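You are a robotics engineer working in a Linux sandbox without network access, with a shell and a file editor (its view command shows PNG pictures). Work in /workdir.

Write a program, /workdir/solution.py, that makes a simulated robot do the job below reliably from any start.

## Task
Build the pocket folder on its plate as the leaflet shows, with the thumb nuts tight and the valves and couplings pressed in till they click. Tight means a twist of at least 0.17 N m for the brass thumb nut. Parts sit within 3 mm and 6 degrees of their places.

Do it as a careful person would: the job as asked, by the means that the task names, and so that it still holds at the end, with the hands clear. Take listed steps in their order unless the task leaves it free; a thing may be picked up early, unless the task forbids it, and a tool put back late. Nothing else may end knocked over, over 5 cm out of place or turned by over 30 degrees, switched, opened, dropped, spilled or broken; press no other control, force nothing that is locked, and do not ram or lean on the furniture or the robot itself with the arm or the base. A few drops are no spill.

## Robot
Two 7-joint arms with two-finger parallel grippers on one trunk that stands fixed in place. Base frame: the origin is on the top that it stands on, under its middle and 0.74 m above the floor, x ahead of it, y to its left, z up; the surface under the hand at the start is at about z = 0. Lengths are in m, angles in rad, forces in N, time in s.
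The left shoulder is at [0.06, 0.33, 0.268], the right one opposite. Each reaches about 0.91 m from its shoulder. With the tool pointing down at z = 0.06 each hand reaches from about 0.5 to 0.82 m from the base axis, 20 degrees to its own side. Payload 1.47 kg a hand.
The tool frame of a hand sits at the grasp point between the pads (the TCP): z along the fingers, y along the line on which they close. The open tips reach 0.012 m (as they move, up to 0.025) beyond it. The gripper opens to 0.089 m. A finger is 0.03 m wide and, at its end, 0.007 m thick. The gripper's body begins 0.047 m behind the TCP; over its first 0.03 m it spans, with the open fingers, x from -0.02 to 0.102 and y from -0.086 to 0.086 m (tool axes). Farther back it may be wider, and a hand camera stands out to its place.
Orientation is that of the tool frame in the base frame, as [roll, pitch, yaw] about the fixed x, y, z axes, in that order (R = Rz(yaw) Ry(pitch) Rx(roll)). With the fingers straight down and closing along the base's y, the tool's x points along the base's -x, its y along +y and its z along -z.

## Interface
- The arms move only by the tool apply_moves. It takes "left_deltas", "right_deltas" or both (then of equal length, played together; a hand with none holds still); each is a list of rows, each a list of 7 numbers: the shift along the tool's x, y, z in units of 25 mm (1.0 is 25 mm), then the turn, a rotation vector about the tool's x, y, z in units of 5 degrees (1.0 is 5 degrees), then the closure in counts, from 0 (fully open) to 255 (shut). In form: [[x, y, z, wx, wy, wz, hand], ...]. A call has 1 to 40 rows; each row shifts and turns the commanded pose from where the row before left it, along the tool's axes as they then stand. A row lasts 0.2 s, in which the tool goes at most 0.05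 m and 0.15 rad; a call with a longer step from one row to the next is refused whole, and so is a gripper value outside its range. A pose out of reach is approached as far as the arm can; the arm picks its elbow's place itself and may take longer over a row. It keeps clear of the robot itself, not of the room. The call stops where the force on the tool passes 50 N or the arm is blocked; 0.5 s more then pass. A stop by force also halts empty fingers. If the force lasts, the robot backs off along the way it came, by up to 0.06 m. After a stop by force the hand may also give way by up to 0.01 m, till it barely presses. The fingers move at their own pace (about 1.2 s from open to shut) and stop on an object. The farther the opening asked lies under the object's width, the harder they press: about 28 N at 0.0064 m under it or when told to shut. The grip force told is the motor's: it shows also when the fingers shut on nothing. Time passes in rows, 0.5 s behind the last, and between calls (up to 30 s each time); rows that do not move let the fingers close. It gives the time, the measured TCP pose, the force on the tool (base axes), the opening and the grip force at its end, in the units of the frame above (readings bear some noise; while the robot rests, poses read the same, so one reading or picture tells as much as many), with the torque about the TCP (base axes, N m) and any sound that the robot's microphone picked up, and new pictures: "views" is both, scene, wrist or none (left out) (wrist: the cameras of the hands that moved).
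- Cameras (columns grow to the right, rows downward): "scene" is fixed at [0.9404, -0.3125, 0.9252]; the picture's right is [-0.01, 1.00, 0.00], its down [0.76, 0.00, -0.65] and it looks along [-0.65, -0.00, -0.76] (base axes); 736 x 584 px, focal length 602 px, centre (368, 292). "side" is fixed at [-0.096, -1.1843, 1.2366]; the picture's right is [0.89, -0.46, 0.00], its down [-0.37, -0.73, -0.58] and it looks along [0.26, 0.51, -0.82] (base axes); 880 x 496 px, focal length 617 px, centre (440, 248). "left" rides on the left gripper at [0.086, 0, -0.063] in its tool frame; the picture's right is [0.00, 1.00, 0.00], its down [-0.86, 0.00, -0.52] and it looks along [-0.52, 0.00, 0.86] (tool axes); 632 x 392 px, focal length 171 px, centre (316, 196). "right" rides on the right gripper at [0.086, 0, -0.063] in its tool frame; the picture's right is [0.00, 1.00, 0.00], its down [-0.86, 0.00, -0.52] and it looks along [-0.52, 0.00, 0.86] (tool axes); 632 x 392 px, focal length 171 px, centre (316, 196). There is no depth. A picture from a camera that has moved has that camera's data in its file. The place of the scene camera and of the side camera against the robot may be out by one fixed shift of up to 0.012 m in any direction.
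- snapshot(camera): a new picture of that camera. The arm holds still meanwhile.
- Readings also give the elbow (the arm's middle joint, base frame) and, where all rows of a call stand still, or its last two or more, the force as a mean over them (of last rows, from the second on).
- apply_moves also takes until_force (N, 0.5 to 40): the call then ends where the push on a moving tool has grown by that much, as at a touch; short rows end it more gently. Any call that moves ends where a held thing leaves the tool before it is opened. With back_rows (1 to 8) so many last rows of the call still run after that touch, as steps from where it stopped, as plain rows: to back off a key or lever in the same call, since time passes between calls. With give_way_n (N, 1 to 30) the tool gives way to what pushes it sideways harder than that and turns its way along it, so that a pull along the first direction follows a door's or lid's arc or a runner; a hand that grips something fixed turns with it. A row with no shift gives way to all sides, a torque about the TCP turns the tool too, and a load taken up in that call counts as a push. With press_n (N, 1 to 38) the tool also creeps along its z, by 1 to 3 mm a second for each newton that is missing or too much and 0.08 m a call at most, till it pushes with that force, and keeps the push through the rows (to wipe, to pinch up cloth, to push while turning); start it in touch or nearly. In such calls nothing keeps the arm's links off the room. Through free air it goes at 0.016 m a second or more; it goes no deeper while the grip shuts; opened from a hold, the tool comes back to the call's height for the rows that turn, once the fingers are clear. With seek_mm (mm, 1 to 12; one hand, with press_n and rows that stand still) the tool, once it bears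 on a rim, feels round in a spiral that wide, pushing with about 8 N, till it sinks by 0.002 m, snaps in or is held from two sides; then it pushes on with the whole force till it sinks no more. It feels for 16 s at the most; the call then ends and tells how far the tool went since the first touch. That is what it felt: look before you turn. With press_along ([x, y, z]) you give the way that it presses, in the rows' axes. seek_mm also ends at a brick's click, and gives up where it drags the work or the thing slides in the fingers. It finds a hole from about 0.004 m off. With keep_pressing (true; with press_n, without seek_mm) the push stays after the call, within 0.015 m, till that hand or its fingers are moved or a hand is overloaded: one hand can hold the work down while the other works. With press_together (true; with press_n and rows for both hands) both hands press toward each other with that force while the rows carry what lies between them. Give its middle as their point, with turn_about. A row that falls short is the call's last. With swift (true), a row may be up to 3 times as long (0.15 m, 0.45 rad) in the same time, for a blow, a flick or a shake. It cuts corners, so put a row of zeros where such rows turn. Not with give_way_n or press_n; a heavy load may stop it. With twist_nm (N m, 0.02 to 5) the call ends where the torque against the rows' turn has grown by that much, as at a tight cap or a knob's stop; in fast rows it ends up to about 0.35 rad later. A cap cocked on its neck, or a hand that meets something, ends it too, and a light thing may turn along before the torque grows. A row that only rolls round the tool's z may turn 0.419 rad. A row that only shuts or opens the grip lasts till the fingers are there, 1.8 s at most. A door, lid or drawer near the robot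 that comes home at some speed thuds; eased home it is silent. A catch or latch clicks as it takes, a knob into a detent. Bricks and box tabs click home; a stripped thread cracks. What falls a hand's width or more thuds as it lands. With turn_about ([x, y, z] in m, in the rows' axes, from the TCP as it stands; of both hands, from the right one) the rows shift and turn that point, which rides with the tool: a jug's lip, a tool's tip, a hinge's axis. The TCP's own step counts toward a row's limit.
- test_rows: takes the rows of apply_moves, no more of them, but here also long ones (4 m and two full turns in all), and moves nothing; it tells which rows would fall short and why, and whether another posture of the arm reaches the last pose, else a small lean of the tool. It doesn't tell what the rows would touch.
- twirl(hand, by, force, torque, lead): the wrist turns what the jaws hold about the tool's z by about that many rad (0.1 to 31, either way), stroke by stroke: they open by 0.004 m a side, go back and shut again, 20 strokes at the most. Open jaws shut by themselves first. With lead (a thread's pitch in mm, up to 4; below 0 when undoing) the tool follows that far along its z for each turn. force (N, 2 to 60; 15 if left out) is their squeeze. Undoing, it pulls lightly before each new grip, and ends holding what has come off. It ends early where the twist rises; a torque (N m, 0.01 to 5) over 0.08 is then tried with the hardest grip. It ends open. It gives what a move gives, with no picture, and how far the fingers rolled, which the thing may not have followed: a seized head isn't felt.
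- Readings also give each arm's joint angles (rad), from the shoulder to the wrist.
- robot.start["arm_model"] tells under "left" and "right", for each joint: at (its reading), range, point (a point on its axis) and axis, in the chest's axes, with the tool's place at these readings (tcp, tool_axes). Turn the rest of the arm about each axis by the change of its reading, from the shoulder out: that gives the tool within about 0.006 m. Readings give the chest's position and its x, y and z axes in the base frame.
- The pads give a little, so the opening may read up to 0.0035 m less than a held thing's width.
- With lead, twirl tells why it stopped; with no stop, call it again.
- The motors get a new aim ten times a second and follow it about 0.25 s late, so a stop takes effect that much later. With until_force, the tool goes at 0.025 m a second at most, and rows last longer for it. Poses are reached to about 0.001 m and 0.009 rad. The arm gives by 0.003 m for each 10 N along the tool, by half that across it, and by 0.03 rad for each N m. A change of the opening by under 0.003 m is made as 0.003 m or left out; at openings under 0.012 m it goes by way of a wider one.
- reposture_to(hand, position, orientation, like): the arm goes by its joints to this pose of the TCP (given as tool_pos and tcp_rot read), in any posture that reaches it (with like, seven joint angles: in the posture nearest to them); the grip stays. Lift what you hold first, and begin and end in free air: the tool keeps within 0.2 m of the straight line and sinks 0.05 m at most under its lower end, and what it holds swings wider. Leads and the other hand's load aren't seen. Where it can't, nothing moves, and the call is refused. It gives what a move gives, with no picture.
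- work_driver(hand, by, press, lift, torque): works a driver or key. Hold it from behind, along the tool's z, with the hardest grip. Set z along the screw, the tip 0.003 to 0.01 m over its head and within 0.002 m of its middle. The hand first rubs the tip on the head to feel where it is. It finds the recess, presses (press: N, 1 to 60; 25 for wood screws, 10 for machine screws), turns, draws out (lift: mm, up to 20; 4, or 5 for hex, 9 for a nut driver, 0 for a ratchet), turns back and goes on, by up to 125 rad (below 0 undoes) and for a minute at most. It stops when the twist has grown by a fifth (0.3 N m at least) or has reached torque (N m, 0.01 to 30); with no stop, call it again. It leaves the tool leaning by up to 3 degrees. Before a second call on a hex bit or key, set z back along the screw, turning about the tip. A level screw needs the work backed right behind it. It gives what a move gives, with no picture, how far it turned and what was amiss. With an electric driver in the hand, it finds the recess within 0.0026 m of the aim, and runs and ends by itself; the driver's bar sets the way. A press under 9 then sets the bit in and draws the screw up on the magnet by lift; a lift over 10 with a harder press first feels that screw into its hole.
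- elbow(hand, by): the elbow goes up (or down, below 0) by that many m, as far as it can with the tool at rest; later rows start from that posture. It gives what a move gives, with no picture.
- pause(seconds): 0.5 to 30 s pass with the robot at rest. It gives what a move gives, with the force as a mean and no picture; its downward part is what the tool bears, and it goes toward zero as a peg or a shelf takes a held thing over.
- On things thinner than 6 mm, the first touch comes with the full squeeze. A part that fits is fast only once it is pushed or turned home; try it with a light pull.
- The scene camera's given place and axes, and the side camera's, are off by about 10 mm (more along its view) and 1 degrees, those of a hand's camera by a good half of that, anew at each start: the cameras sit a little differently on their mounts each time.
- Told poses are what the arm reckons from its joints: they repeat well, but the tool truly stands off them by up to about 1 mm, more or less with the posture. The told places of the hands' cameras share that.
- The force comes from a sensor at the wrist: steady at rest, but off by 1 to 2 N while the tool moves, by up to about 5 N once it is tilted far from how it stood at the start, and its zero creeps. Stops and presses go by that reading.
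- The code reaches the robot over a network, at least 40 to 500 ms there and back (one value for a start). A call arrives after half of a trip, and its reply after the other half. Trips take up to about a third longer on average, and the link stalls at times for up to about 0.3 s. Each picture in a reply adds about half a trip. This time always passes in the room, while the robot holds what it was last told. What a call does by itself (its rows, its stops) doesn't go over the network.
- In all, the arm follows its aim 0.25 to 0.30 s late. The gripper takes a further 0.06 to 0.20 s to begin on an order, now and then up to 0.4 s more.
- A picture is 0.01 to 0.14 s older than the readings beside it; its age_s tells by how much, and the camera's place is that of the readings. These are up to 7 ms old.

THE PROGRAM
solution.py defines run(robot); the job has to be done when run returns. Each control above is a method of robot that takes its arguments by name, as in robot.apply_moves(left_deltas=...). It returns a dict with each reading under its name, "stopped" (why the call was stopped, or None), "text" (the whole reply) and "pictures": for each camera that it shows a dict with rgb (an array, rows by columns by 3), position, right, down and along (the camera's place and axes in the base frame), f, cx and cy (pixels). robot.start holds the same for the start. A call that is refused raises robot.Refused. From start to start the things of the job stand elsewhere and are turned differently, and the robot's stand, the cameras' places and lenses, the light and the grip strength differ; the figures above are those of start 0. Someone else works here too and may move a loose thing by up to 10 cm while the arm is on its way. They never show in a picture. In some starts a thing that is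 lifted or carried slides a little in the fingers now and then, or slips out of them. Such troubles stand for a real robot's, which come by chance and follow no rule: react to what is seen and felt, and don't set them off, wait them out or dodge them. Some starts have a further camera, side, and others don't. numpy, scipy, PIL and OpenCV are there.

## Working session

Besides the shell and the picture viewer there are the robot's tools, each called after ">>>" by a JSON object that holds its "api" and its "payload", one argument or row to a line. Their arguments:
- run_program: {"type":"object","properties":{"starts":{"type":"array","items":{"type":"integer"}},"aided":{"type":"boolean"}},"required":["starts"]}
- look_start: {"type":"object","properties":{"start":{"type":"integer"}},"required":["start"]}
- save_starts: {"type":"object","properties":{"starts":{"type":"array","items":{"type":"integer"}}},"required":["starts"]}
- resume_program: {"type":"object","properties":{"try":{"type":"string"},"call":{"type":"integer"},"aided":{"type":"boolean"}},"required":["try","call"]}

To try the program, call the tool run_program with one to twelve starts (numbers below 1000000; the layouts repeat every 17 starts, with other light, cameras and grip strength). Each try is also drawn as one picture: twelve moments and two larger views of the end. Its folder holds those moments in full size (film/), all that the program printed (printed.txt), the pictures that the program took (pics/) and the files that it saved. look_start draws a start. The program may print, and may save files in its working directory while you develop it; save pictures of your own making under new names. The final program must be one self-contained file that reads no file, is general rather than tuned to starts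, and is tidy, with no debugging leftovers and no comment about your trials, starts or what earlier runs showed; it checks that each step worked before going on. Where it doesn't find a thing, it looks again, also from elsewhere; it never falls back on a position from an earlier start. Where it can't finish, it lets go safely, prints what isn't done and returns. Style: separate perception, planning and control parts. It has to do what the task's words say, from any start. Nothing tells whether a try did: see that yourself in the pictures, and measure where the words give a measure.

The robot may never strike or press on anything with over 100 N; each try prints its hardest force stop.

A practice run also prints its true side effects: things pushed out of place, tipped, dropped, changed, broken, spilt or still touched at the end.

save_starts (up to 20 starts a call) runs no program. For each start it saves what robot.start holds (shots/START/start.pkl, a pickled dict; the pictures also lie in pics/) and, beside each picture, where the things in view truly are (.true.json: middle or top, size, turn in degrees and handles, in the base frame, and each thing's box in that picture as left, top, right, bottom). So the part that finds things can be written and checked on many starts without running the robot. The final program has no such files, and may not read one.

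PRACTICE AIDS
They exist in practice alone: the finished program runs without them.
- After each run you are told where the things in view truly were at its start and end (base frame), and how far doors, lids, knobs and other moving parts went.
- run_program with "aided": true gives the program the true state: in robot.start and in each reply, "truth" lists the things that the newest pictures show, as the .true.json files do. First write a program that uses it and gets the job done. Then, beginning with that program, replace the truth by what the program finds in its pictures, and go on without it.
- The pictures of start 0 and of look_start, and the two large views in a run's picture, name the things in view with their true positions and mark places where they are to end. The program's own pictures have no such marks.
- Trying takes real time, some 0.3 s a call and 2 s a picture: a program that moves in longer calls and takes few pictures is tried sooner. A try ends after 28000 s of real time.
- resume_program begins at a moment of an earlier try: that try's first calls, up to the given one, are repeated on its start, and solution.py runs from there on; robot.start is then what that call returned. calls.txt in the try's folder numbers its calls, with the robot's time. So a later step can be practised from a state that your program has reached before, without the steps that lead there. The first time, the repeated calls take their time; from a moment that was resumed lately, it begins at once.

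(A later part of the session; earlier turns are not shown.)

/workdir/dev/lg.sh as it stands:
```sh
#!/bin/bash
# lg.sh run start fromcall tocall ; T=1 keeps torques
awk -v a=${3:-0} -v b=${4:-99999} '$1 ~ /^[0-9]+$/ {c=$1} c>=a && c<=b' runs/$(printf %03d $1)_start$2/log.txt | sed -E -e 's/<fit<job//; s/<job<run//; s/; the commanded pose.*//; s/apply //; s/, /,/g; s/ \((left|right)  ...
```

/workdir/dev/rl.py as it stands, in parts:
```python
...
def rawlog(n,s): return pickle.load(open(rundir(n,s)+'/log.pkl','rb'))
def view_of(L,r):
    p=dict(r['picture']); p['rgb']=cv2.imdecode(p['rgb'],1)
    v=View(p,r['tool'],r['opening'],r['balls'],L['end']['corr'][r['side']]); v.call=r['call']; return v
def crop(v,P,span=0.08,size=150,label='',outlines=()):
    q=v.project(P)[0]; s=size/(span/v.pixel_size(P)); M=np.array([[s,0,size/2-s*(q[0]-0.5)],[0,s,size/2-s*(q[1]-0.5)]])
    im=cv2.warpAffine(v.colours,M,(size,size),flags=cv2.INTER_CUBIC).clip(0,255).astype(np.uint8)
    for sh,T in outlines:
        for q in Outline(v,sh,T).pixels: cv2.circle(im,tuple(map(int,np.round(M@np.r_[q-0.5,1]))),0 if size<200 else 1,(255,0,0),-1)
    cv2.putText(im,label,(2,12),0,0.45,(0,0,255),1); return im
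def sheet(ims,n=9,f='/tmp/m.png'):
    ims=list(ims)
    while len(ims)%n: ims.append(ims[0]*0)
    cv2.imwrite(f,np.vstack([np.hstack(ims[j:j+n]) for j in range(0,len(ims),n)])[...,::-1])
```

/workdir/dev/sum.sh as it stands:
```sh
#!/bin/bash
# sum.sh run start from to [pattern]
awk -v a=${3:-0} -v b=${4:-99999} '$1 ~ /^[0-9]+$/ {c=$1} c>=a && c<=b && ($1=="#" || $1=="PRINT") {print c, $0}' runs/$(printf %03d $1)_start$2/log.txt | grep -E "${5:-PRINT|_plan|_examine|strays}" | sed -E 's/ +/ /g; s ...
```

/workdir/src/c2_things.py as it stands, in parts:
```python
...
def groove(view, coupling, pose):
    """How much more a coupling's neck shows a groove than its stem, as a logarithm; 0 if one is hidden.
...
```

>>> {"api": "run_program", "payload": {
  "starts": [180,181,182,183,184,185,186,187,188,189,190,191]
}}

```text
start 180: the program ran to its end; ended at 3313 s after 1440 calls; force stops 0; side effects: none; picture: runs/049_start180/film.png
truly, at the start (base frame, m): pocket template middle [0.466, 0.436, 0.013], turned 157.0 degrees; long folding bar middle [0.263, 0.385, 0.014], turned -53.0 degrees; air cylinder middle [0.354, -0.361, 0.015], turned -177.0 degrees; short folding bar middle [0.339, 0.599, 0.014], turned 114.0 degrees; air cylinder middle [0.054, -0.12, 0.015], turned -132.0 degrees; short folding bar middle [0.027, 0.142, 0.014], turned -23.0 degrees; air cylinder middle [0.105, -0.202, 0.015], turned 76.0 degrees; long folding bar middle [0.125, 0.462, 0.014], turned -143.0 degrees; air cylinder middle [0.228, -0.264, 0.015], turned -153.0 degrees; air manifold middle [0.24, 0.573, 0.011], turned 121.0 degrees; brass thumb nut middle [0.47, -0.036, 0.007], turned -164.0 degrees; throttle valve middle [0.474, -0.16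, 0.007], turned 40.0 degrees; brass thumb nut middle [0.238, -0.129, 0.007], turned 3.0 degrees; throttle valve middle [0.375, -0.096, 0.007], turned -178.0 degrees; brass thumb nut middle [0.471, -0.091, 0.007], turned 174.0 degrees; throttle valve middle [0.175, -0.41, 0.007], turned -66.0 degrees
truly, at the end (base frame, m): pocket template middle [0.295, 0.1, 0.027], turned -90.0 degrees; long folding bar middle [0.308, 0.181, 0.028], turned 3.0 degrees; air cylinder middle [0.306, 0.22, 0.029], turned 3.0 degrees; short folding bar middle [0.224, 0.062, 0.028], turned 116.0 degrees; air cylinder middle [0.189, 0.156, 0.029], turned 63.0 degrees; short folding bar middle [0.224, 0.138, 0.028], turned 63.0 degrees; air cylinder middle [0.306, -0.02, 0.029], turned 176.0 degrees; long folding bar middle [0.308, 0.019, 0.028], turned 177.0 degrees; air cylinder middle [0.19, 0.044, 0.029], turned 116.0 degrees; air manifold middle [0.399, 0.1, 0.025], turned -90.0 degrees; brass thumb nut middle [0.162, 0.169, 0.051], turned 37.0 degrees; throttle valve middle [0.306, 0.218, 0.051], turned -114.0 degrees; brass thumb nut middle [0.162, 0.031, 0.051], turned 119.0 degrees; throttle valve middle [0.306, -0.018, 0.051], turned 34.0 degrees; brass thumb nut middle [0.304, 0.25, 0.051], turned 169.0 degrees; throttle valve middle [0.191, 0.155, 0.051], turned -35.0 degrees
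[200] short bar: it doesn't lie where it was seen
[276] cylinder: it lies otherwise than it seemed
[325] cylinder: the cylinder slipped out of the fingers
[356] cylinder: the cylinder slipped out of the fingers
[530] thumb nut: the thumb nut slipped out of the fingers
[1001] valve: it doesn't lie where it was seen
[1121] valve: it doesn't lie where it was seen
[1142] valve: the valve slipped out of the fingers
[1435] The folder is built.
[1435] fitted 20, clock 3312 cpu 294 real 3159 views 173

start 181: the program ran to its end; ended at 2185 s after 1163 calls; force stops 0; side effects: none; picture: runs/049_start181/film.png
truly, at the start (base frame, m): pocket template middle [0.463, 0.461, 0.013], turned 3.0 degrees; long folding bar middle [0.18, 0.505, 0.014], turned 96.0 degrees; air cylinder middle [0.118, 0.217, 0.015], turned 87.0 degrees; short folding bar middle [0.267, 0.563, 0.014], turned 134.0 degrees; air cylinder middle [0.097, -0.158, 0.015], turned 72.0 degrees; short folding bar middle [0.148, 0.384, 0.014], turned -67.0 degrees; air cylinder middle [0.489, -0.221, 0.015], turned 77.0 degrees; long folding bar middle [0.356, 0.471, 0.014], turned 83.0 degrees; air cylinder middle [0.076, 0.085, 0.015], turned -175.0 degrees; air manifold middle [0.18, 0.7, 0.011], turned -36.0 degrees; brass thumb nut middle [0.362, 0.001, 0.007], turned -14.0 degrees; throttle valve middle [0.136, -0.068, 0.007], turned -150.0 degrees; brass thumb nut middle [0.28, -0.035, 0.007], turned -170.0 degrees; throttle valve middle [0.191, -0.189, 0.007], turned 71.0 degrees; brass thumb nut middle [0.366, -0.143, 0.007], turned -86.0 degrees; throttle valve middle [0.517, 0.163, 0.007], turned -16.0 degrees
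truly, at the end (base frame, m): pocket template middle [0.344, 0.199, 0.027], turned -90.0 degrees; long folding bar middle [0.357, 0.119, 0.028], turned 177.0 degrees; air cylinder middle [0.356, 0.081, 0.029], turned 177.0 degrees; short folding bar middle [0.274, 0.238, 0.028], turned 64.0 degrees; air cylinder middle [0.239, 0.145, 0.029], turned 117.0 degrees; short folding bar middle [0.274, 0.162, 0.028], turned 117.0 degrees; air cylinder middle [0.356, 0.32, 0.029], turned 3.0 degrees; long folding bar middle [0.358, 0.281, 0.028], turned 3.0 degrees; air cylinder middle [0.24, 0.255, 0.029], turned 64.0 degrees; air manifold middle [0.449, 0.201, 0.025], turned -90.0 degrees; brass thumb nut middle [0.354, 0.05, 0.051], turned 28.0 degrees; throttle valve middle [0.242, 0.254, 0.051], turned -25.0 degrees; brass thumb nut middle [0.354, 0.35, 0.051], turned -113.0 degrees; throttle valve middle [0.357, 0.318, 0.051], turned -87.0 degrees; brass thumb nut middle [0.212, 0.269, 0.051], turned 151.0 degrees; throttle valve middle [0.241, 0.146, 0.051], turned 9.0 degrees
[318] cylinder: the right hand met something on its way
[1157] The folder is built.
[1157] fitted 20, clock 2185 cpu 186 real 2222 views 120

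start 182: the program ran to its end; ended at 5324 s after 2522 calls; force stops 0; side effects: pf nut0 on the floor; picture: runs/049_start182/film.png
truly, at the start (base frame, m): pocket template middle [0.435, 0.56, 0.013], turned -38.0 degrees; long folding bar middle [0.018, 0.512, 0.014], turned -80.0 degrees; air cylinder middle [0.327, -0.171, 0.015], turned -8.0 degrees; short folding bar middle [0.246, 0.696, 0.014], turned 145.0 degrees; air cylinder middle [0.096, 0.0, 0.015], turned 9.0 degrees; short folding bar middle [0.119, 0.491, 0.014], turned 173.0 degrees; air cylinder middle [0.285, -0.065, 0.015], turned 86.0 degrees; long folding bar middle [0.529, 0.782, 0.014], turned 143.0 degrees; air cylinder middle [0.246, -0.181, 0.015], turned 40.0 degrees; air manifold middle [0.311, 0.815, 0.011], turned 65.0 degrees; brass thumb nut middle [0.397, -0.114, 0.007], turned 96.0 degrees; throttle valve middle [0.517, 0.058, 0.007], turned 57.0 degrees; brass thumb nut middle [0.106, 0.24, 0.007], turned 129.0 degrees; throttle valve middle [0.467, -0.125, 0.007], turned -38.0 degrees; brass thumb nut middle [0.176, -0.012, 0.007], turned -116.0 degrees; throttle valve middle [0.208, 0.03, 0.007], turned -143.0 degrees
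truly, at the end (base frame, m): pocket template middle [0.344, 0.299, 0.027], turned -90.0 degrees; long folding bar middle [0.358, 0.219, 0.028], turned 176.0 degrees; air cylinder middle [0.239, 0.245, 0.029], turned 117.0 degrees; short folding bar middle [0.274, 0.338, 0.028], turned 63.0 degrees; air cylinder middle [0.356, 0.18, 0.029], turned 177.0 degrees; short folding bar middle [0.274, 0.262, 0.028], turned 116.0 degrees; air cylinder middle [0.357, 0.419, 0.029], turned 3.0 degrees; long folding bar middle [0.358, 0.381, 0.028], turned 3.0 degrees; air cylinder middle [0.24, 0.355, 0.029], turned 63.0 degrees; air manifold middle [0.311, 0.815, 0.011], turned 65.0 degrees; brass thumb nut middle [0.848, -0.045, -0.733], turned 26.0 degrees; throttle valve middle [0.517, 0.058, 0.007], turned 57.0 degrees; brass thumb nut middle [0.212, 0.231, 0.051], turned 126.0 degrees; throttle valve middle [0.372, -0.25, 0.007], turned -151.0 degrees; brass thumb nut middle [0.354, 0.45, 0.051], turned -8.0 degrees; throttle valve middle [0.208, 0.03, 0.007], turned -143.0 degrees
[1373] thumb nut: it doesn't lie where it was seen
[1599] thumb nut: it doesn't lie where it was seen
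[2502] Stopped: no thumb nut was found that can be taken.
[2504] Not done: thumb nut 4, valve 1, valve 2, valve 3, valve 4, the manifold, the red coupling, the green coupling.
[2504] fitted 12, clock 5324 cpu 734 real 4624 views 562

start 183: the program ran to its end; ended at 2051 s after 1126 calls; force stops 0; side effects: none; picture: runs/049_start183/film.png
truly, at the start (base frame, m): pocket template middle [0.444, 0.46, 0.013], turned -86.0 degrees; long folding bar middle [0.031, 0.156, 0.014], turned 75.0 degrees; air cylinder middle [0.284, -0.212, 0.015], turned -16.0 degrees; short folding bar middle [0.283, 0.392, 0.014], turned 54.0 degrees; air cylinder middle [0.504, -0.413, 0.015], turned 111.0 degrees; short folding bar middle [0.266, 0.494, 0.014], turned -119.0 degrees; air cylinder middle [0.575, -0.248, 0.015], turned -114.0 degrees; long folding bar middle [0.464, 0.342, 0.014], turned -162.0 degrees; air cylinder middle [0.334, -0.321, 0.015], turned -87.0 degrees; air manifold middle [0.298, 0.628, 0.011], turned 170.0 degrees; brass thumb nut middle [0.125, 0.213, 0.007], turned -132.0 degrees; throttle valve middle [0.116, -0.22, 0.007], turned -119.0 degrees; brass thumb nut middle [0.301, -0.473, 0.007], turned -10.0 degrees; throttle valve middle [0.107, -0.084, 0.007], turned 8.0 degrees; brass thumb nut middle [0.221, -0.275, 0.007], turned -75.0 degrees; throttle valve middle [0.185, -0.426, 0.007], turned -102.0 degrees
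truly, at the end (base frame, m): pocket template middle [0.344, 0.1, 0.027], turned -90.0 degrees; long folding bar middle [0.358, 0.019, 0.028], turned 177.0 degrees; air cylinder middle [0.24, 0.044, 0.029], turned 116.0 degrees; short folding bar middle [0.274, 0.062, 0.028], turned 116.0 degrees; air cylinder middle [0.239, 0.156, 0.029], turned 63.0 degrees; short folding bar middle [0.274, 0.138, 0.028], turned 63.0 degrees; air cylinder middle [0.356, 0.219, 0.029], turned 3.0 degrees; long folding bar middle [0.358, 0.181, 0.028], turned 3.0 degrees; air cylinder middle [0.357, -0.02, 0.029], turned 177.0 degrees; air manifold middle [0.449, 0.1, 0.025], turned -90.0 degrees; brass thumb nut middle [0.212, 0.031, 0.051], turned -20.0 degrees; throttle valve middle [0.357, -0.018, 0.051], turned 0.0 degrees; brass thumb nut middle [0.354, -0.05, 0.051], turned -99.0 degrees; throttle valve middle [0.242, 0.045, 0.051], turned 34.0 degrees; brass thumb nut middle [0.354, 0.25, 0.051], turned 11.0 degrees; throttle valve middle [0.241, 0.155, 0.051], turned -18.0 degrees
[926] red coupling: it lies otherwise than it seemed
[1123] The folder is built.
[1123] fitted 20, clock 2051 cpu 153 real 2117 views 115

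start 184: the program ran to its end; ended at 2648 s after 1262 calls; force stops 0; side effects: none; picture: runs/049_start184/film.png
truly, at the start (base frame, m): pocket template middle [0.369, 0.479, 0.013], turned -4.0 degrees; long folding bar middle [0.261, 0.725, 0.014], turned -14.0 degrees; air cylinder middle [0.035, -0.142, 0.015], turned -31.0 degrees; short folding bar middle [0.377, 0.622, 0.014], turned -177.0 degrees; air cylinder middle [0.321, -0.119, 0.015], turned -170.0 degrees; short folding bar middle [0.231, 0.575, 0.014], turned -32.0 degrees; air cylinder middle [0.229, -0.117, 0.015], turned -140.0 degrees; long folding bar middle [0.089, 0.53, 0.014], turned -157.0 degrees; air cylinder middle [0.609, -0.071, 0.015], turned -159.0 degrees; air manifold middle [0.489, 0.608, 0.011], turned 8.0 degrees; brass thumb nut middle [0.133, 0.251, 0.007], turned -101.0 degrees; throttle valve middle [0.137, -0.082, 0.007], turned 127.0 degrees; brass thumb nut middle [0.124, -0.229, 0.007], turned 9.0 degrees; throttle valve middle [0.349, -0.23, 0.007], turned -141.0 degrees; brass thumb nut middle [0.295, -0.293, 0.007], turned 143.0 degrees; throttle valve middle [0.28, -0.044, 0.007], turned -68.0 degrees
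truly, at the end (base frame, m): pocket template middle [0.343, 0.2, 0.027], turned -90.0 degrees; long folding bar middle [0.359, 0.281, 0.028], turned 3.0 degrees; air cylinder middle [0.357, 0.08, 0.029], turned 177.0 degrees; short folding bar middle [0.274, 0.238, 0.028], turned 63.0 degrees; air cylinder middle [0.24, 0.256, 0.029], turned 64.0 degrees; short folding bar middle [0.274, 0.162, 0.028], turned 116.0 degrees; air cylinder middle [0.357, 0.319, 0.029], turned 4.0 degrees; long folding bar middle [0.358, 0.119, 0.028], turned 177.0 degrees; air cylinder middle [0.24, 0.144, 0.029], turned 116.0 degrees; air manifold middle [0.45, 0.199, 0.025], turned -90.0 degrees; brass thumb nut middle [0.354, 0.05, 0.051], turned -20.0 degrees; throttle valve middle [0.242, 0.145, 0.051], turned 8.0 degrees; brass thumb nut middle [0.212, 0.131, 0.051], turned -91.0 degrees; throttle valve middle [0.242, 0.255, 0.051], turned -18.0 degrees; brass thumb nut middle [0.354, 0.35, 0.051], turned 105.0 degrees; throttle valve middle [0.357, 0.316, 0.052], turned -15.0 degrees
[1256] The folder is built.
[1256] fitted 20, clock 2648 cpu 190 real 2578 views 128

start 185: the program ran to its end; ended at 2881 s after 1621 calls; force stops 0; side effects: none; picture: runs/049_start185/film.png
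truly, at the start (base frame, m): pocket template middle [0.411, 0.444, 0.013], turned 31.0 degrees; long folding bar middle [0.238, 0.421, 0.014], turned -168.0 degrees; air cylinder middle [0.08, 0.089, 0.015], turned 140.0 degrees; short folding bar middle [0.151, 0.529, 0.014], turned 82.0 degrees; air cylinder middle [0.104, -0.057, 0.015], turned -82.0 degrees; short folding bar middle [0.419, 0.624, 0.014], turned 180.0 degrees; air cylinder middle [0.289, -0.209, 0.015], turned -9.0 degrees; long folding bar middle [0.237, 0.654, 0.014], turned -110.0 degrees; air cylinder middle [0.46, -0.295, 0.015], turned 42.0 degrees; air manifold middle [0.422, 0.571, 0.011], turned 3.0 degrees; brass thumb nut middle [0.207, -0.068, 0.007], turned -136.0 degrees; throttle valve middle [0.326, -0.094, 0.007], turned 113.0 degrees; brass thumb nut middle [0.376, -0.094, 0.007], turned -22.0 degrees; throttle valve middle [0.531, -0.157, 0.007], turned -54.0 degrees; brass thumb nut middle [0.257, -0.295, 0.007], turned 98.0 degrees; throttle valve middle [0.352, -0.159, 0.007], turned 88.0 degrees
truly, at the end (base frame, m): pocket template middle [0.344, 0.149, 0.027], turned -90.0 degrees; long folding bar middle [0.358, 0.069, 0.028], turned 177.0 degrees; air cylinder middle [0.24, 0.095, 0.029], turned 116.0 degrees; short folding bar middle [0.275, 0.112, 0.028], turned 117.0 degrees; air cylinder middle [0.357, 0.03, 0.029], turned 177.0 degrees; short folding bar middle [0.274, 0.188, 0.028], turned 64.0 degrees; air cylinder middle [0.24, 0.205, 0.029], turned 63.0 degrees; long folding bar middle [0.358, 0.231, 0.028], turned 3.0 degrees; air cylinder middle [0.356, 0.27, 0.029], turned 3.0 degrees; air manifold middle [0.449, 0.151, 0.025], turned -90.0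 degrees; brass thumb nut middle [0.354, 0.3, 0.051], turned -78.0 degrees; throttle valve middle [0.242, 0.095, 0.051], turned -127.0 degrees; brass thumb nut middle [0.212, 0.219, 0.051], turned 56.0 degrees; throttle valve middle [0.356, 0.267, 0.051], turned -78.0 degrees; brass thumb nut middle [0.354, 0.0, 0.051], turned 139.0 degrees; throttle valve middle [0.242, 0.204, 0.051], turned -73.0 degrees
[314] cylinder: the left hand fell short of its goal
[336] cylinder: the left arm found no way
[354] cylinder: the left arm found no way
[372] cylinder: the left arm found no way
[390] cylinder: the left arm found no way
[410] cylinder: the right hand fell short of its goal
[1449] The folder is built.
[1449] fitted 20, clock 2881 cpu 268 real 2792 views 164

start 186: the program ran to its end; ended at 2257 s after 1160 calls; force stops 0; side effects: none; picture: runs/049_start186/film.png
truly, at the start (base frame, m): pocket template middle [0.445, 0.446, 0.013], turned 93.0 degrees; long folding bar middle [0.173, 0.436, 0.014], turned 17.0 degrees; air cylinder middle [0.02, -0.115, 0.015], turned -90.0 degrees; short folding bar middle [0.262, 0.664, 0.014], turned -18.0 degrees; air cylinder middle [0.245, -0.156, 0.015], turned 94.0 degrees; short folding bar middle [0.091, 0.153, 0.014], turned 162.0 degrees; air cylinder middle [0.097, 0.054, 0.015], turned -147.0 degrees; long folding bar middle [0.293, 0.439, 0.014], turned -18.0 degrees; air cylinder middle [0.255, -0.335, 0.015], turned -51.0 degrees; air manifold middle [0.419, 0.624, 0.011], turned -59.0 degrees; brass thumb nut middle [0.152, -0.127, 0.007], turned 22.0 degrees; throttle valve middle [0.401, -0.302, 0.007], turned 162.0 degrees; brass thumb nut middle [0.375, -0.155, 0.007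], turned 7.0 degrees; throttle valve middle [0.363, -0.235, 0.007], turned 154.0 degrees; brass thumb nut middle [0.29, -0.098, 0.007], turned -38.0 degrees; throttle valve middle [0.22, -0.244, 0.007], turned -166.0 degrees
truly, at the end (base frame, m): pocket template middle [0.344, 0.15, 0.027], turned -90.0 degrees; long folding bar middle [0.358, 0.069, 0.028], turned 177.0 degrees; air cylinder middle [0.239, 0.094, 0.029], turned 117.0 degrees; short folding bar middle [0.274, 0.112, 0.028], turned 116.0 degrees; air cylinder middle [0.356, 0.27, 0.029], turned 3.0 degrees; short folding bar middle [0.274, 0.188, 0.028], turned 64.0 degrees; air cylinder middle [0.356, 0.03, 0.029], turned 177.0 degrees; long folding bar middle [0.357, 0.231, 0.028], turned 3.0 degrees; air cylinder middle [0.239, 0.205, 0.029], turned 63.0 degrees; air manifold middle [0.449, 0.15, 0.025], turned -90.0 degrees; brass thumb nut middle [0.212, 0.081, 0.051], turned 42.0 degrees; throttle valve middle [0.241, 0.095, 0.051], turned 26.0 degrees; brass thumb nut middle [0.354, 0.3, 0.051], turned 39.0 degrees; throttle valve middle [0.241, 0.204, 0.051], turned -26.0 degrees; brass thumb nut middle [0.212, 0.219, 0.051], turned 79.0 degrees; throttle valve middle [0.356, 0.267, 0.051], turned -96.0 degrees
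[1150] The folder is built.
[1150] fitted 20, clock 2257 cpu 144 real 2232 views 102

start 187: the program ran to its end; ended at 2657 s after 1289 calls; force stops 0; side effects: none; picture: runs/049_start187/film.png
truly, at the start (base frame, m): pocket template middle [0.391, 0.017, 0.013], turned 21.0 degrees; long folding bar middle [0.064, -0.148, 0.014], turned -103.0 degrees; air cylinder middle [0.233, -0.559, 0.015], turned -174.0 degrees; short folding bar middle [0.255, 0.103, 0.014], turned -95.0 degrees; air cylinder middle [0.117, -0.537, 0.015], turned -94.0 degrees; short folding bar middle [0.119, 0.012, 0.014], turned 76.0 degrees; air cylinder middle [0.337, -0.756, 0.015], turned -90.0 degrees; long folding bar middle [0.225, -0.017, 0.014], turned 122.0 degrees; air cylinder middle [0.123, -0.838, 0.015], turned 15.0 degrees; air manifold middle [0.428, 0.191, 0.011], turned 0.0 degrees; brass thumb nut middle [0.113, -0.406, 0.007], turned 101.0 degrees; throttle valve middle [0.524, -0.49, 0.007], turned 128.0 degrees; brass thumb nut middle [0.418, -0.721, 0.007], turned 70.0 degrees; throttle valve middle [0.132, -0.627, 0.007], turned -134.0 degrees; brass thumb nut middle [0.31, -0.632, 0.007], turned 118.0 degrees; throttle valve middle [0.152, -0.763, 0.007], turned -122.0 degrees
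truly, at the end (base frame, m): pocket template middle [0.344, -0.301, 0.027], turned -90.0 degrees; long folding bar middle [0.358, -0.381, 0.028], turned 177.0 degrees; air cylinder middle [0.239, -0.356, 0.029], turned 117.0 degrees; short folding bar middle [0.274, -0.262, 0.028], turned 63.0 degrees; air cylinder middle [0.356, -0.419, 0.029], turned 177.0 degrees; short folding bar middle [0.273, -0.339, 0.028], turned 116.0 degrees; air cylinder middle [0.24, -0.245, 0.029], turned 63.0 degrees; long folding bar middle [0.359, -0.219, 0.028], turned 3.0 degrees; air cylinder middle [0.357, -0.18, 0.029], turned 4.0 degrees; air manifold middle [0.449, -0.299, 0.025], turned -90.0 degrees; brass thumb nut middle [0.354, -0.45, 0.051], turned 179.0 degrees; throttle valve middle [0.356, -0.417, 0.051], turned -5.0 degrees; brass thumb nut middle [0.212, -0.231, 0.051], turned 97.0 degrees; throttle valve middle [0.357, -0.183, 0.052], turned -48.0 degrees; brass thumb nut middle [0.354, -0.15, 0.051], turned 140.0 degrees; throttle valve middle [0.242, -0.246, 0.051], turned 15.0 degrees
[122] long bar: the long bar slipped out of the fingers
[146] long bar: the long bar slipped out of the fingers
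[246] short bar: it can't be brought to its place as it is held
[937] valve: the valve slipped out of the fingers
[958] valve: it doesn't lie where it was seen
[1147] green coupling: the right arm found no way
[1236] The folder is built.
[1236] fitted 20, clock 2657 cpu 176 real 2578 views 129

start 188: the program ran to its end; ended at 2762 s after 1272 calls; force stops 0; side effects: none; picture: runs/049_start188/film.png
truly, at the start (base frame, m): pocket template middle [0.371, -0.019, 0.013], turned 40.0 degrees; long folding bar middle [0.197, -0.022, 0.014], turned 137.0 degrees; air cylinder middle [0.183, -0.839, 0.015], turned 16.0 degrees; short folding bar middle [0.165, 0.079, 0.014], turned -20.0 degrees; air cylinder middle [0.353, -0.802, 0.015], turned 101.0 degrees; short folding bar middle [0.108, -0.221, 0.014], turned -40.0 degrees; air cylinder middle [0.143, -0.464, 0.015], turned 81.0 degrees; long folding bar middle [0.441, 0.239, 0.014], turned -95.0 degrees; air cylinder middle [0.539, -0.723, 0.015], turned 77.0 degrees; air manifold middle [0.319, 0.148, 0.011], turned 39.0 degrees; brass thumb nut middle [0.518, -0.478, 0.007], turned 23.0 degrees; throttle valve middle [0.145, -0.616, 0.007], turned -56.0 degrees; brass thumb nut middle [0.233, -0.53, 0.007], turned -47.0 degrees; throttle valve middle [0.328, -0.588, 0.007], turned 69.0 degrees; brass thumb nut middle [0.215, -0.638, 0.007], turned 49.0 degrees; throttle valve middle [0.548, -0.609, 0.007], turned -46.0 degrees
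truly, at the end (base frame, m): pocket template middle [0.344, -0.301, 0.027], turned -90.0 degrees; long folding bar middle [0.358, -0.22, 0.028], turned 3.0 degrees; air cylinder middle [0.24, -0.356, 0.029], turned 116.0 degrees; short folding bar middle [0.273, -0.262, 0.028], turned 64.0 degrees; air cylinder middle [0.355, -0.181, 0.029], turned 3.0 degrees; short folding bar middle [0.274, -0.338, 0.028], turned 117.0 degrees; air cylinder middle [0.357, -0.419, 0.029], turned 176.0 degrees; long folding bar middle [0.359, -0.381, 0.028], turned 177.0 degrees; air cylinder middle [0.24, -0.245, 0.029], turned 64.0 degrees; air manifold middle [0.449, -0.3, 0.025], turned -90.0 degrees; brass thumb nut middle [0.212, -0.369, 0.051], turned 118.0 degrees; throttle valve middle [0.356, -0.183, 0.051], turned -27.0 degrees; brass thumb nut middle [0.354, -0.15, 0.051], turned -19.0 degrees; throttle valve middle [0.243, -0.354, 0.051], turned -9.0 degrees; brass thumb nut middle [0.212, -0.231, 0.051], turned -16.0 degrees; throttle valve middle [0.357, -0.416, 0.051], turned -1.0 degrees
[540] thumb nut: the right hand met something on its way
[556] thumb nut: the right hand met something on its way
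[572] thumb nut: the right hand met something on its way
[588] thumb nut: the right hand met something on its way
[604] thumb nut: the right hand met something on its way
[1093] valve: it is held the wrong way round
[1262] The folder is built.
[1262] fitted 20, clock 2762 cpu 193 real 2617 views 160

start 189: the program ran to its end; ended at 2673 s after 1432 calls; force stops 0; side effects: none; picture: runs/049_start189/film.png
truly, at the start (base frame, m): pocket template middle [0.642, 0.349, 0.013], turned -8.0 degrees; long folding bar middle [0.487, 0.434, 0.014], turned -86.0 degrees; air cylinder middle [0.179, 0.319, 0.015], turned 140.0 degrees; short folding bar middle [0.585, 0.479, 0.014], turned -152.0 degrees; air cylinder middle [0.154, 0.078, 0.015], turned 43.0 degrees; short folding bar middle [0.239, 0.469, 0.014], turned 40.0 degrees; air cylinder middle [-0.169, 0.029, 0.015], turned -132.0 degrees; long folding bar middle [0.316, 0.587, 0.014], turned -119.0 degrees; air cylinder middle [0.002, 0.167, 0.015], turned -125.0 degrees; air manifold middle [0.524, 0.614, 0.011], turned -38.0 degrees; brass thumb nut middle [0.051, -0.067, 0.007], turned -167.0 degrees; throttle valve middle [0.147, -0.002, 0.007], turned -68.0 degrees; brass thumb nut middle [0.117, -0.034, 0.007], turned -145.0 degrees; throttle valve middle [-0.037, -0.105, 0.007], turned -128.0 degrees; brass thumb nut middle [0.098, 0.251, 0.007], turned -43.0 degrees; throttle valve middle [0.207, 0.006, 0.007], turned -25.0 degrees
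truly, at the end (base frame, m): pocket template middle [0.384, 0.18, 0.027], turned -135.0 degrees; long folding bar middle [0.453, 0.228, 0.028], turned -42.0 degrees; air cylinder middle [0.309, 0.088, 0.029], turned 132.0 degrees; short folding bar middle [0.362, 0.257, 0.028], turned 18.0 degrees; air cylinder middle [0.478, 0.257, 0.029], turned -41.0 degrees; short folding bar middle [0.308, 0.204, 0.028], turned 72.0 degrees; air cylinder middle [0.272, 0.216, 0.029], turned 72.0 degrees; long folding bar middle [0.338, 0.114, 0.028], turned 132.0 degrees; air cylinder middle [0.349, 0.294, 0.029], turned 19.0 degrees; air manifold middle [0.459, 0.106, 0.025], turned -135.0 degrees; brass thumb nut middle [0.243, 0.225, 0.051], turned -169.0 degrees; throttle valve middle [0.275, 0.216, 0.051], turned -61.0 degrees; brass thumb nut middle [0.34, 0.323, 0.051], turned -100.0 degrees; throttle valve middle [0.311, 0.089, 0.051], turned -174.0 degrees; brass thumb nut middle [0.286, 0.068, 0.051], turned -65.0 degrees; throttle valve middle [0.35, 0.291, 0.051], turned -117.0 degrees
[130] template: it doesn't lie where it was seen
[783] thumb nut: the left hand fell short of its goal
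[797] thumb nut: the left hand fell short of its goal
[810] thumb nut: the left hand fell short of its goal
[1421] The folder is built.
[1421] fitted 20, clock 2673 cpu 262 real 2675 views 144

start 190: the program ran to its end; ended at 2829 s after 1328 calls; force stops 0; side effects: none; picture: runs/049_start190/film.png
truly, at the start (base frame, m): pocket template middle [0.564, 0.542, 0.013], turned 70.0 degrees; long folding bar middle [0.029, 0.591, 0.014], turned -89.0 degrees; air cylinder middle [0.207, -0.118, 0.015], turned -65.0 degrees; short folding bar middle [0.225, 0.597, 0.014], turned -107.0 degrees; air cylinder middle [0.253, -0.289, 0.015], turned -13.0 degrees; short folding bar middle [0.003, 0.432, 0.014], turned -132.0 degrees; air cylinder middle [0.403, -0.308, 0.015], turned 141.0 degrees; long folding bar middle [0.384, 0.512, 0.014], turned -20.0 degrees; air cylinder middle [0.568, -0.088, 0.015], turned 95.0 degrees; air manifold middle [0.328, 0.692, 0.011], turned -161.0 degrees; brass thumb nut middle [0.196, -0.236, 0.007], turned 167.0 degrees; throttle valve middle [0.354, -0.213, 0.007], turned -57.0 degrees; brass thumb nut middle [0.183, -0.041, 0.007], turned -113.0 degrees; throttle valve middle [0.439, -0.015, 0.007], turned -6.0 degrees; brass thumb nut middle [0.086, 0.028, 0.007], turned 16.0 degrees; throttle valve middle [0.297, -0.204, 0.007], turned 145.0 degrees
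truly, at the end (base frame, m): pocket template middle [0.345, 0.2, 0.027], turned -90.0 degrees; long folding bar middle [0.358, 0.119, 0.028], turned 177.0 degrees; air cylinder middle [0.356, 0.32, 0.029], turned 3.0 degrees; short folding bar middle [0.273, 0.238, 0.028], turned 64.0 degrees; air cylinder middle [0.357, 0.081, 0.029], turned 177.0 degrees; short folding bar middle [0.274, 0.163, 0.028], turned 116.0 degrees; air cylinder middle [0.239, 0.255, 0.029], turned 64.0 degrees; long folding bar middle [0.358, 0.281, 0.028], turned 3.0 degrees; air cylinder middle [0.239, 0.146, 0.029], turned 117.0 degrees; air manifold middle [0.448, 0.2, 0.025], turned -90.0 degrees; brass thumb nut middle [0.212, 0.131, 0.051], turned 10.0 degrees; throttle valve middle [0.356, 0.318, 0.051], turned -87.0 degrees; brass thumb nut middle [0.212, 0.269, 0.051], turned 158.0 degrees; throttle valve middle [0.357, 0.083, 0.051], turned 22.0 degrees; brass thumb nut middle [0.354, 0.05, 0.051], turned 170.0 degrees; throttle valve middle [0.241, 0.254, 0.051], turned -17.0 degrees
[1032] green coupling: it lies otherwise than it seemed
[1047] green coupling: it lies otherwise than it seemed
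[1063] green coupling: it lies otherwise than it seemed
[1078] green coupling: it lies otherwise than it seemed
[1094] green coupling: it lies otherwise than it seemed
[1107] green coupling: it lies otherwise than it seemed
[1121] green coupling: it lies otherwise than it seemed
[1135] green coupling: it lies otherwise than it seemed
[1151] green coupling: it lies otherwise than it seemed
[1166] green coupling: it lies otherwise than it seemed
[1181] green coupling: it lies otherwise than it seemed
[1196] green coupling: it lies otherwise than it seemed
[1212] green coupling: it lies otherwise than it seemed
[1246] green coupling: it lies otherwise than it seemed
[1324] The folder is built.
[1324] fitted 20, clock 2829 cpu 203 real 2665 views 162

start 191: the program ran to its end; ended at 2636 s after 1400 calls; force stops 0; side effects: none; picture: runs/049_start191/film.png
truly, at the start (base frame, m): pocket template middle [0.448, 0.593, 0.013], turned -159.0 degrees; long folding bar middle [0.094, 0.476, 0.014], turned -98.0 degrees; air cylinder middle [0.215, -0.061, 0.015], turned 91.0 degrees; short folding bar middle [0.099, 0.652, 0.014], turned -27.0 degrees; air cylinder middle [0.501, 0.212, 0.015], turned -94.0 degrees; short folding bar middle [0.312, 0.802, 0.014], turned -173.0 degrees; air cylinder middle [0.278, 0.089, 0.015], turned 120.0 degrees; long folding bar middle [0.214, 0.71, 0.014], turned -95.0 degrees; air cylinder middle [0.474, -0.178, 0.015], turned -170.0 degrees; air manifold middle [0.472, 0.791, 0.011], turned -99.0 degrees; brass thumb nut middle [0.088, -0.115, 0.007], turned 16.0 degrees; throttle valve middle [0.609, 0.031, 0.007], turned -74.0 degrees; brass thumb nut middle [0.131, 0.166, 0.007], turned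 -114.0 degrees; throttle valve middle [0.518, 0.159, 0.007], turned -167.0 degrees; brass thumb nut middle [0.176, -0.229, 0.007], turned 152.0 degrees; throttle valve middle [0.155, 0.024, 0.007], turned -110.0 degrees
truly, at the end (base frame, m): pocket template middle [0.345, 0.301, 0.027], turned -90.0 degrees; long folding bar middle [0.359, 0.219, 0.028], turned 177.0 degrees; air cylinder middle [0.357, 0.419, 0.029], turned 3.0 degrees; short folding bar middle [0.274, 0.262, 0.028], turned 117.0 degrees; air cylinder middle [0.239, 0.356, 0.029], turned 64.0 degrees; short folding bar middle [0.273, 0.338, 0.028], turned 63.0 degrees; air cylinder middle [0.356, 0.181, 0.029], turned 177.0 degrees; long folding bar middle [0.358, 0.381, 0.028], turned 3.0 degrees; air cylinder middle [0.24, 0.244, 0.029], turned 117.0 degrees; air manifold middle [0.448, 0.3, 0.025], turned -90.0 degrees; brass thumb nut middle [0.212, 0.369, 0.051], turned -28.0 degrees; throttle valve middle [0.242, 0.245, 0.052], turned 172.0 degrees; brass thumb nut middle [0.212, 0.231, 0.051], turned 72.0 degrees; throttle valve middle [0.357, 0.183, 0.051], turned -38.0 degrees; brass thumb nut middle [0.354, 0.15, 0.051], turned 1.0 degrees; throttle valve middle [0.241, 0.355, 0.052], turned -35.0 degrees
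[826] valve: the valve slipped out of the fingers
[1338] green coupling: it doesn't lie where it was seen
[1380] The folder is built.
[1380] fitted 20, clock 2636 cpu 237 real 2590 views 159
```

```bash
cd /workdir; W=170 dev/sum.sh 49 190 990 1270 "PRINT|_plan|_examine|confirm" | head -60; W=170 dev/lg.sh 49 190 1024 1050
```

```text
991 _plan RELAY down [1. -. -.] green coupling left c1.1 tilt0 op12 at [.436 -.211 .009] cpu 5.4
1000 confirm True ev .56 sup 413 [.4358 -.2121 .0085] cpu 1.0
1007 PRINT green coupling: INJ
1024 _examine guess [.539 -.057 .004] ev .55 -> ev .80 [.536 -.049 .022] down [. . -1.] floor -.3 cpu 1.8
1024 _plan RELAY down [1. -. -.] green coupling left c4.0 tilt-30 op12 at [.536 -.049 .022] cpu 1.7
1032 confirm True ev .56 sup 171 [.5354 -.0495 .0215] cpu 1.5
1032 PRINT green coupling: it lies otherwise than it seemed
1043 _examine guess [.535 -.049 .022] ev .80 -> ev .83 [.536 -.049 .022] down [. -. -1.] floor -.3 cpu 1.8
1043 _plan RELAY down [1. -. -.] green coupling left c3.8 tilt-30 op12 at [.536 -.049 .022] cpu 1.7
1047 confirm True ev .67 sup 212 [.5362 -.0488 .0215]
1047 PRINT green coupling: it lies otherwise than it seemed
1059 _examine guess [.536 -.049 .021] ev .83 -> ev .78 [.536 -.049 .022] down [. -. -1.] floor -.4 cpu 2.1
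1059 _plan RELAY down [1. -. -.] green coupling left c4.0 tilt-30 op12 at [.536 -.049 .022] cpu 1.9
1063 confirm True ev .67 sup 198 [.5363 -.0491 .0214]
1063 PRINT green coupling: it lies otherwise than it seemed
1074 _examine guess [.536 -.049 .021] ev .78 -> ev .77 [.536 -.049 .022] down [. . -1.] floor -.3 cpu 2.0
1074 _plan RELAY down [1. -. -.] green coupling left c4.7 tilt-30 op7 at [.536 -.049 .022] cpu 1.9
1078 confirm True ev .69 sup 192 [.5361 -.0488 .0215]
1078 PRINT green coupling: it lies otherwise than it seemed
1089 _examine guess [.536 -.049 .021] ev .77 -> ev .81 [.536 -.049 .022] down [. -. -1.] floor -.4 cpu 2.0
1089 _plan RELAY down [1. -. -.] green coupling left c5.5 tilt-30 op12 at [.536 -.049 .022] cpu 2.0
1094 confirm True ev .71 sup 209 [.5358 -.0489 .0214]
1094 PRINT green coupling: it lies otherwise than it seemed
1104 _examine guess [.536 -.049 .021] ev .81 -> ev .69 [.536 -.049 .022] down [. . -1.] floor -.3 cpu 1.9
1104 _plan RELAY down [1. -. -.] green coupling left c6.6 tilt-30 op12 at [.536 -.049 .022] cpu 2.0
1107 confirm True ev .65 sup 180 [.5355 -.0494 .0216]
1107 PRINT green coupling: it lies otherwise than it seemed
1118 _examine guess [.535 -.049 .022] ev .69 -> ev .79 [.536 -.049 .022] down [. . -1.] floor -.4 cpu 2.0
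1118 _plan RELAY down [1. -. -.] green coupling left c6.7 tilt-30 op12 at [.536 -.049 .022] cpu 2.0
1121 confirm True ev .69 sup 201 [.5358 -.0486 .0214]
1121 PRINT green coupling: it lies otherwise than it seemed
1132 _examine guess [.536 -.049 .021] ev .79 -> ev .80 [.536 -.049 .022] down [. . -1.] floor -.3 cpu 2.1
1132 _plan RELAY down [1. -. -.] green coupling left c7.1 tilt-30 op12 at [.536 -.049 .022] cpu 2.1
1135 confirm True ev .60 sup 206 [.5358 -.0499 .0215] cpu 1.2
1135 PRINT green coupling: it lies otherwise than it seemed
1147 _examine guess [.536 -.05 .021] ev .80 -> ev .82 [.536 -.049 .022] down [. . -1.] floor -.4 cpu 2.0
1147 _plan RELAY down [1. -. -.] green coupling left c9.9 tilt-30 op12 at [.536 -.049 .022] cpu 2.1
1151 confirm True ev .60 sup 213 [.5361 -.0489 .0214] cpu 1.8
1151 PRINT green coupling: it lies otherwise than it seemed
1163 _examine guess [.536 -.049 .021] ev .82 -> ev .79 [.536 -.049 .022] down [. -. -1.] floor -.4 cpu 2.1
1163 _plan RELAY down [1. -. -.] green coupling left c10.3 tilt-30 op12 at [.536 -.049 .022] cpu 2.2
1166 confirm True ev .69 sup 202 [.5362 -.0488 .0214]
1166 PRINT green coupling: it lies otherwise than it seemed
1177 _examine guess [.536 -.049 .021] ev .79 -> ev .78 [.536 -.049 .022] down [. . -1.] floor -.4 cpu 2.1
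1177 _plan RELAY down [1. -. -.] green coupling left c7.8 tilt-30 op5 at [.536 -.049 .022] cpu 2.2
1181 confirm True ev .69 sup 197 [.5361 -.0486 .0214]
1181 PRINT green coupling: it lies otherwise than it seemed
1192 _examine guess [.536 -.049 .021] ev .78 -> ev .83 [.536 -.049 .022] down [. . -1.] floor -.3 cpu 2.1
1192 _plan RELAY down [1. -. -.] green coupling left c12.6 tilt-30 op12 at [.536 -.049 .022] cpu 2.4
1196 confirm True ev .67 sup 215 [.5361 -.0487 .0216]
1196 PRINT green coupling: it lies otherwise than it seemed
1208 _examine guess [.536 -.049 .022] ev .83 -> ev .82 [.536 -.049 .022] down [. -. -1.] floor -.2 cpu 2.1
1208 _plan RELAY down [1. -. -.] green coupling left c13.1 tilt-30 op12 at [.536 -.049 .022] cpu 2.1
1212 confirm True ev .69 sup 210 [.5357 -.0487 .0216]
1212 PRINT green coupling: it lies otherwise than it seemed
1223 _examine guess [.536 -.049 .022] ev .82 -> ev .78 [.536 -.049 .022] down [. . -1.] floor -.3 cpu 2.0
1223 _plan RELAY down [1. -. -.] green coupling left c4.7 tilt52 op12 at [.536 -.049 .022] cpu 2.6
1227 confirm True ev .72 sup 195 [.536 -.049 .022]
1241 confirm True ev .72 sup 60 [.4011 .5177 .0087]
1242 _plan green coupling left c6.6 tilt58 op12 at [.401 .518 .009]
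1024 snap right look<look_at<_examine view 99
 # _examine guess [ 0.539 -0.057 0.004] ev 0.55 -> ev 0.80 [ 0.536 -0.049 0.022] down [ 0. 0. -1.] floor -0.3 cpu 1.8
 # search True lacks []
 # _plan RELAY down [ 1. -0. -0.] green coupling left c4.0 tilt-30 op12 at [ 0.536 -0.049 0.022] cpu 1.7
1025 2235s r repos travel<park<use [ 483. -571.7 271.9] F [-0.7,-0.5,1.0] w 0.0324 q [-0.499,0.033,-0.03,1.878,0.024,1.23,-0.497]
1026 2237s r repos travel<park<use [ 59.9 -699.5 380.5] F [-0.1,-0.5,0.6] w 0.0324 q [-1.773,-0.358,0.157,1.957,0.058,1.538,-0.058]
1027 2240s l set_opening<_go_to<_take [ 59.6 700.2 379.4] F [-0.5,-0.6,-0.4] w 0.0296
1028 2242s l repos travel<arrive<_go_to [512.9 559.7 314.9] F [-0.4,-0.5,-0.9] w 0.0296 q [-0.269,0.183,-0.113,1.564,-0.192,1.503,-0.461]
1029 2245s l repos travel<arrive<_go_to [550.8 -33.5 172.6] F [-0.6,-0.5,-0.5] w 0.0296 q [0.789,0.728,-0.024,1.168,-0.339,1.477,-0.977]
1030 2246s l repos travel<arrive<_go_to [520. -89.9 116.9] F [-0.5,-0.6,-1.0] w 0.0296 q [0.915,0.873,-0.016,1.1,-0.436,1.461,-0.941]
1031 2248s l reach<arrive<_go_to [519.2 -90.1 83.3] F [-0.5,-0.3,-0.5] w 0.0296
1032 snap left _go_to<_take<fit view 100
 # confirm True ev 0.56 sup 171 [ 0.5354 -0.0495 0.0215] cpu 1.5
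PRINT green coupling: it lies otherwise than it seemed
1033 2252s l lift<clear_hands<fit [519. -89.8 114.5] F [-0.5,-0.3,-0.6] w 0.0296
1034 2253s l repos travel<look<look_at [534. -51.4 104.9] F [-0.6,-0.5,-0.4] w 0.0296 q [0.668,0.59,0.012,1.585,-0.009,0.967,-0.841]
1035 2255s l look<look_at<_examine [534.4 -50.9 104.9] F [-0.5,-0.4,-0.5] w 0.0296
1036 snap left look<look_at<_examine view 101
1037 2258s l repos travel<look<look_at [536. -50.8 104.6] F [-0.8,-0.3,-0.4] w 0.0296 q [0.651,0.593,0.031,1.578,-0.023,0.97,-0.044]
1038 2259s l look<look_at<_examine [535.9 -50.8 104.6] F [-0.6,-0.2,-0.4] w 0.0296
1039 snap left look<look_at<_examine view 102
1040 2262s l repos travel<look<look_at [535.8 -53. 144.4] F [-0.5,-0.7,-0.4] w 0.0296 q [0.637,0.52,0.044,1.588,-0.005,0.993,0.403]
1041 2264s l repos travel<look<look_at [536.5 -49.1 104.9] F [-0.9,-0.4,-0.4] w 0.0296 q [0.649,0.588,0.028,1.587,-0.017,0.963,2.046]
1042 2266s l look<look_at<_examine [536.5 -48.9 104.7] F [-0.7,-0.4,-0.7] w 0.0296
1043 snap left look<look_at<_examine view 103
 # _examine guess [ 0.535 -0.049 0.022] ev 0.80 -> ev 0.83 [ 0.536 -0.049 0.022] down [ 0. -0. -1.] floor -0.3 cpu 1.8
 # search True lacks []
 # _plan RELAY down [ 1. -0. -0.] green coupling left c3.8 tilt-30 op12 at [ 0.536 -0.049 0.022] cpu 1.7
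1044 2273s l repos travel<arrive<_go_to [531.9 -46.1 110.4] F [-0.8,-0.5,-0.1] w 0.0296 q [0.888,0.531,-0.215,1.702,-0.003,0.853,0.675]
1045 2277s l repos travel<arrive<_go_to [494.5 -66.2 116.7] F [-0.5,0.3,-0.3] w 0.0296 q [1.583,0.588,-0.794,1.901,-0.166,0.665,-1.707]
1046 2278s l reach<arrive<_go_to [495.3 -66.1 83.3] F [-0.8,-0.3,0.0] w 0.0296
1047 snap left _go_to<_take<fit view 104
 # confirm True ev 0.67 sup 212 [ 0.5362 -0.0488 0.0215]
PRINT green coupling: it lies otherwise than it seemed
1048 2282s l lift<clear_hands<fit [495.2 -67.2 114. ] F [-0.9,-0.3,-0.3] w 0.0296
1049 2283s l repos travel<look<look_at [520. -49.1 115.1] F [-0.2,-0.3,-0.6] w 0.0296 q [1.253,0.529,-0.552,1.813,-0.023,0.745,-1.826]
1050 2285s l repos travel<look<look_at [534. -49.4 104.2] F [-0.6,-0.5,-0.3] w 0.0296 q [0.733,0.588,-0.072,1.59,0.049,0.967,-1.66]
```

```bash
cd /workdir; sed -n 85,119p src/c2_things.py; cat > /tmp/a.py <<'E'
exec(open('/workdir/dev/rl.py').read())
L=rawlog(49,190); ims=[]
P=np.array([.536,-.049,.022])
for i in (100,101,104,108,112,116):
    r=L['views'][i]; v=view_of(L,r); T=[T for n,T,*_ in L['views'][100]['state']['loose'] if n=='green coupling'][0]
    ims.append(crop(v,P,0.06,210,'%d %.2f'%(r['call'],groove(v,GREEN_COUPLING,T))))
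sheet(ims,6)
E
OMP_NUM_THREADS=1 python /tmp/a.py;  W=170 dev/sum.sh 49 190 1225 1300 "PRINT|_plan|_examine|confirm"
```

```text
    """How a thing may be off on the table; a round one that stands has no turn to be found."""
    return ON_TABLE * (1, 1, 1, 1, 1, 1e-3 if kind.is_round and abs(pose[2, 2]) > 0.9 else 1)


def end_over_end(plug, pose):
    """The pose of a plug whose body is in the same place, with the stem at its other end."""
    return pose @ shift((0, 0, 2 * plug.anchor[2])) @ turn(X, np.pi)


CLEAR_GROOVE = 0.7


def groove(view, coupling, pose):
    """How much more a coupling's neck shows a groove than its stem, as a logarithm; 0 if one is hidden.

    Along the smooth stem the brightness changes evenly.
    """
    eye = carry(inverse(pose), view.eye)
    angles = heading(eye) + np.linspace(-65, 65, 9)[:, None] * DEG
    steps = np.linspace(3.5, 10, 14) * MM
    trend = np.vander(steps / MM, 2)
    unevenness = []
    for heights in (coupling.shoulder + steps, -steps):
        lines = np.stack(np.broadcast_arrays(4 * MM * np.cos(angles), 4 * MM * np.sin(angles), heights), -1)
        hidden = coupling.shape.hides(eye, lines.reshape(-1, 3) * (1.25, 1.25, 1)).reshape(len(lines), -1)
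        lines = carry(pose, lines)
        lines = lines[(view.shows(lines) & ~hidden).all(1)]
        if len(lines) < 4:
            return 0.0
        grey = view.sample(view.project(lines)[0], method=cv2.INTER_CUBIC).mean(2) / view.white.mean()
        brightness = np.log(grey.clip(0) + 0.1)
        unevenness.append(np.std(brightness - brightness @ trend @ np.linalg.pinv(trend)) + 1e-3)
    return np.log(unevenness[0] / unevenness[1])


1227 confirm True ev .72 sup 195 [.536 -.049 .022]
1241 confirm True ev .72 sup 60 [.4011 .5177 .0087]
1242 _plan green coupling left c6.6 tilt58 op12 at [.401 .518 .009]
1246 confirm True ev .55 sup 96 [.4006 .5167 .0087]
1246 PRINT green coupling: it lies otherwise than it seemed
1250 _plan RELAY down [1. -. -.] green coupling left c0.4 tilt0 op12 at [.401 .517 .009] cpu 5.0
1253 confirm True ev .61 sup 181 [.4007 .5174 .0086]
1266 confirm True ev .63 sup 113 [.4003 .5204 .0086]
1267 _plan green coupling left c5.8 tilt58 op12 at [.4 .52 .009]
1272 confirm True ev .63 sup 161 [.4003 .5205 .0086] cpu 1.3
```

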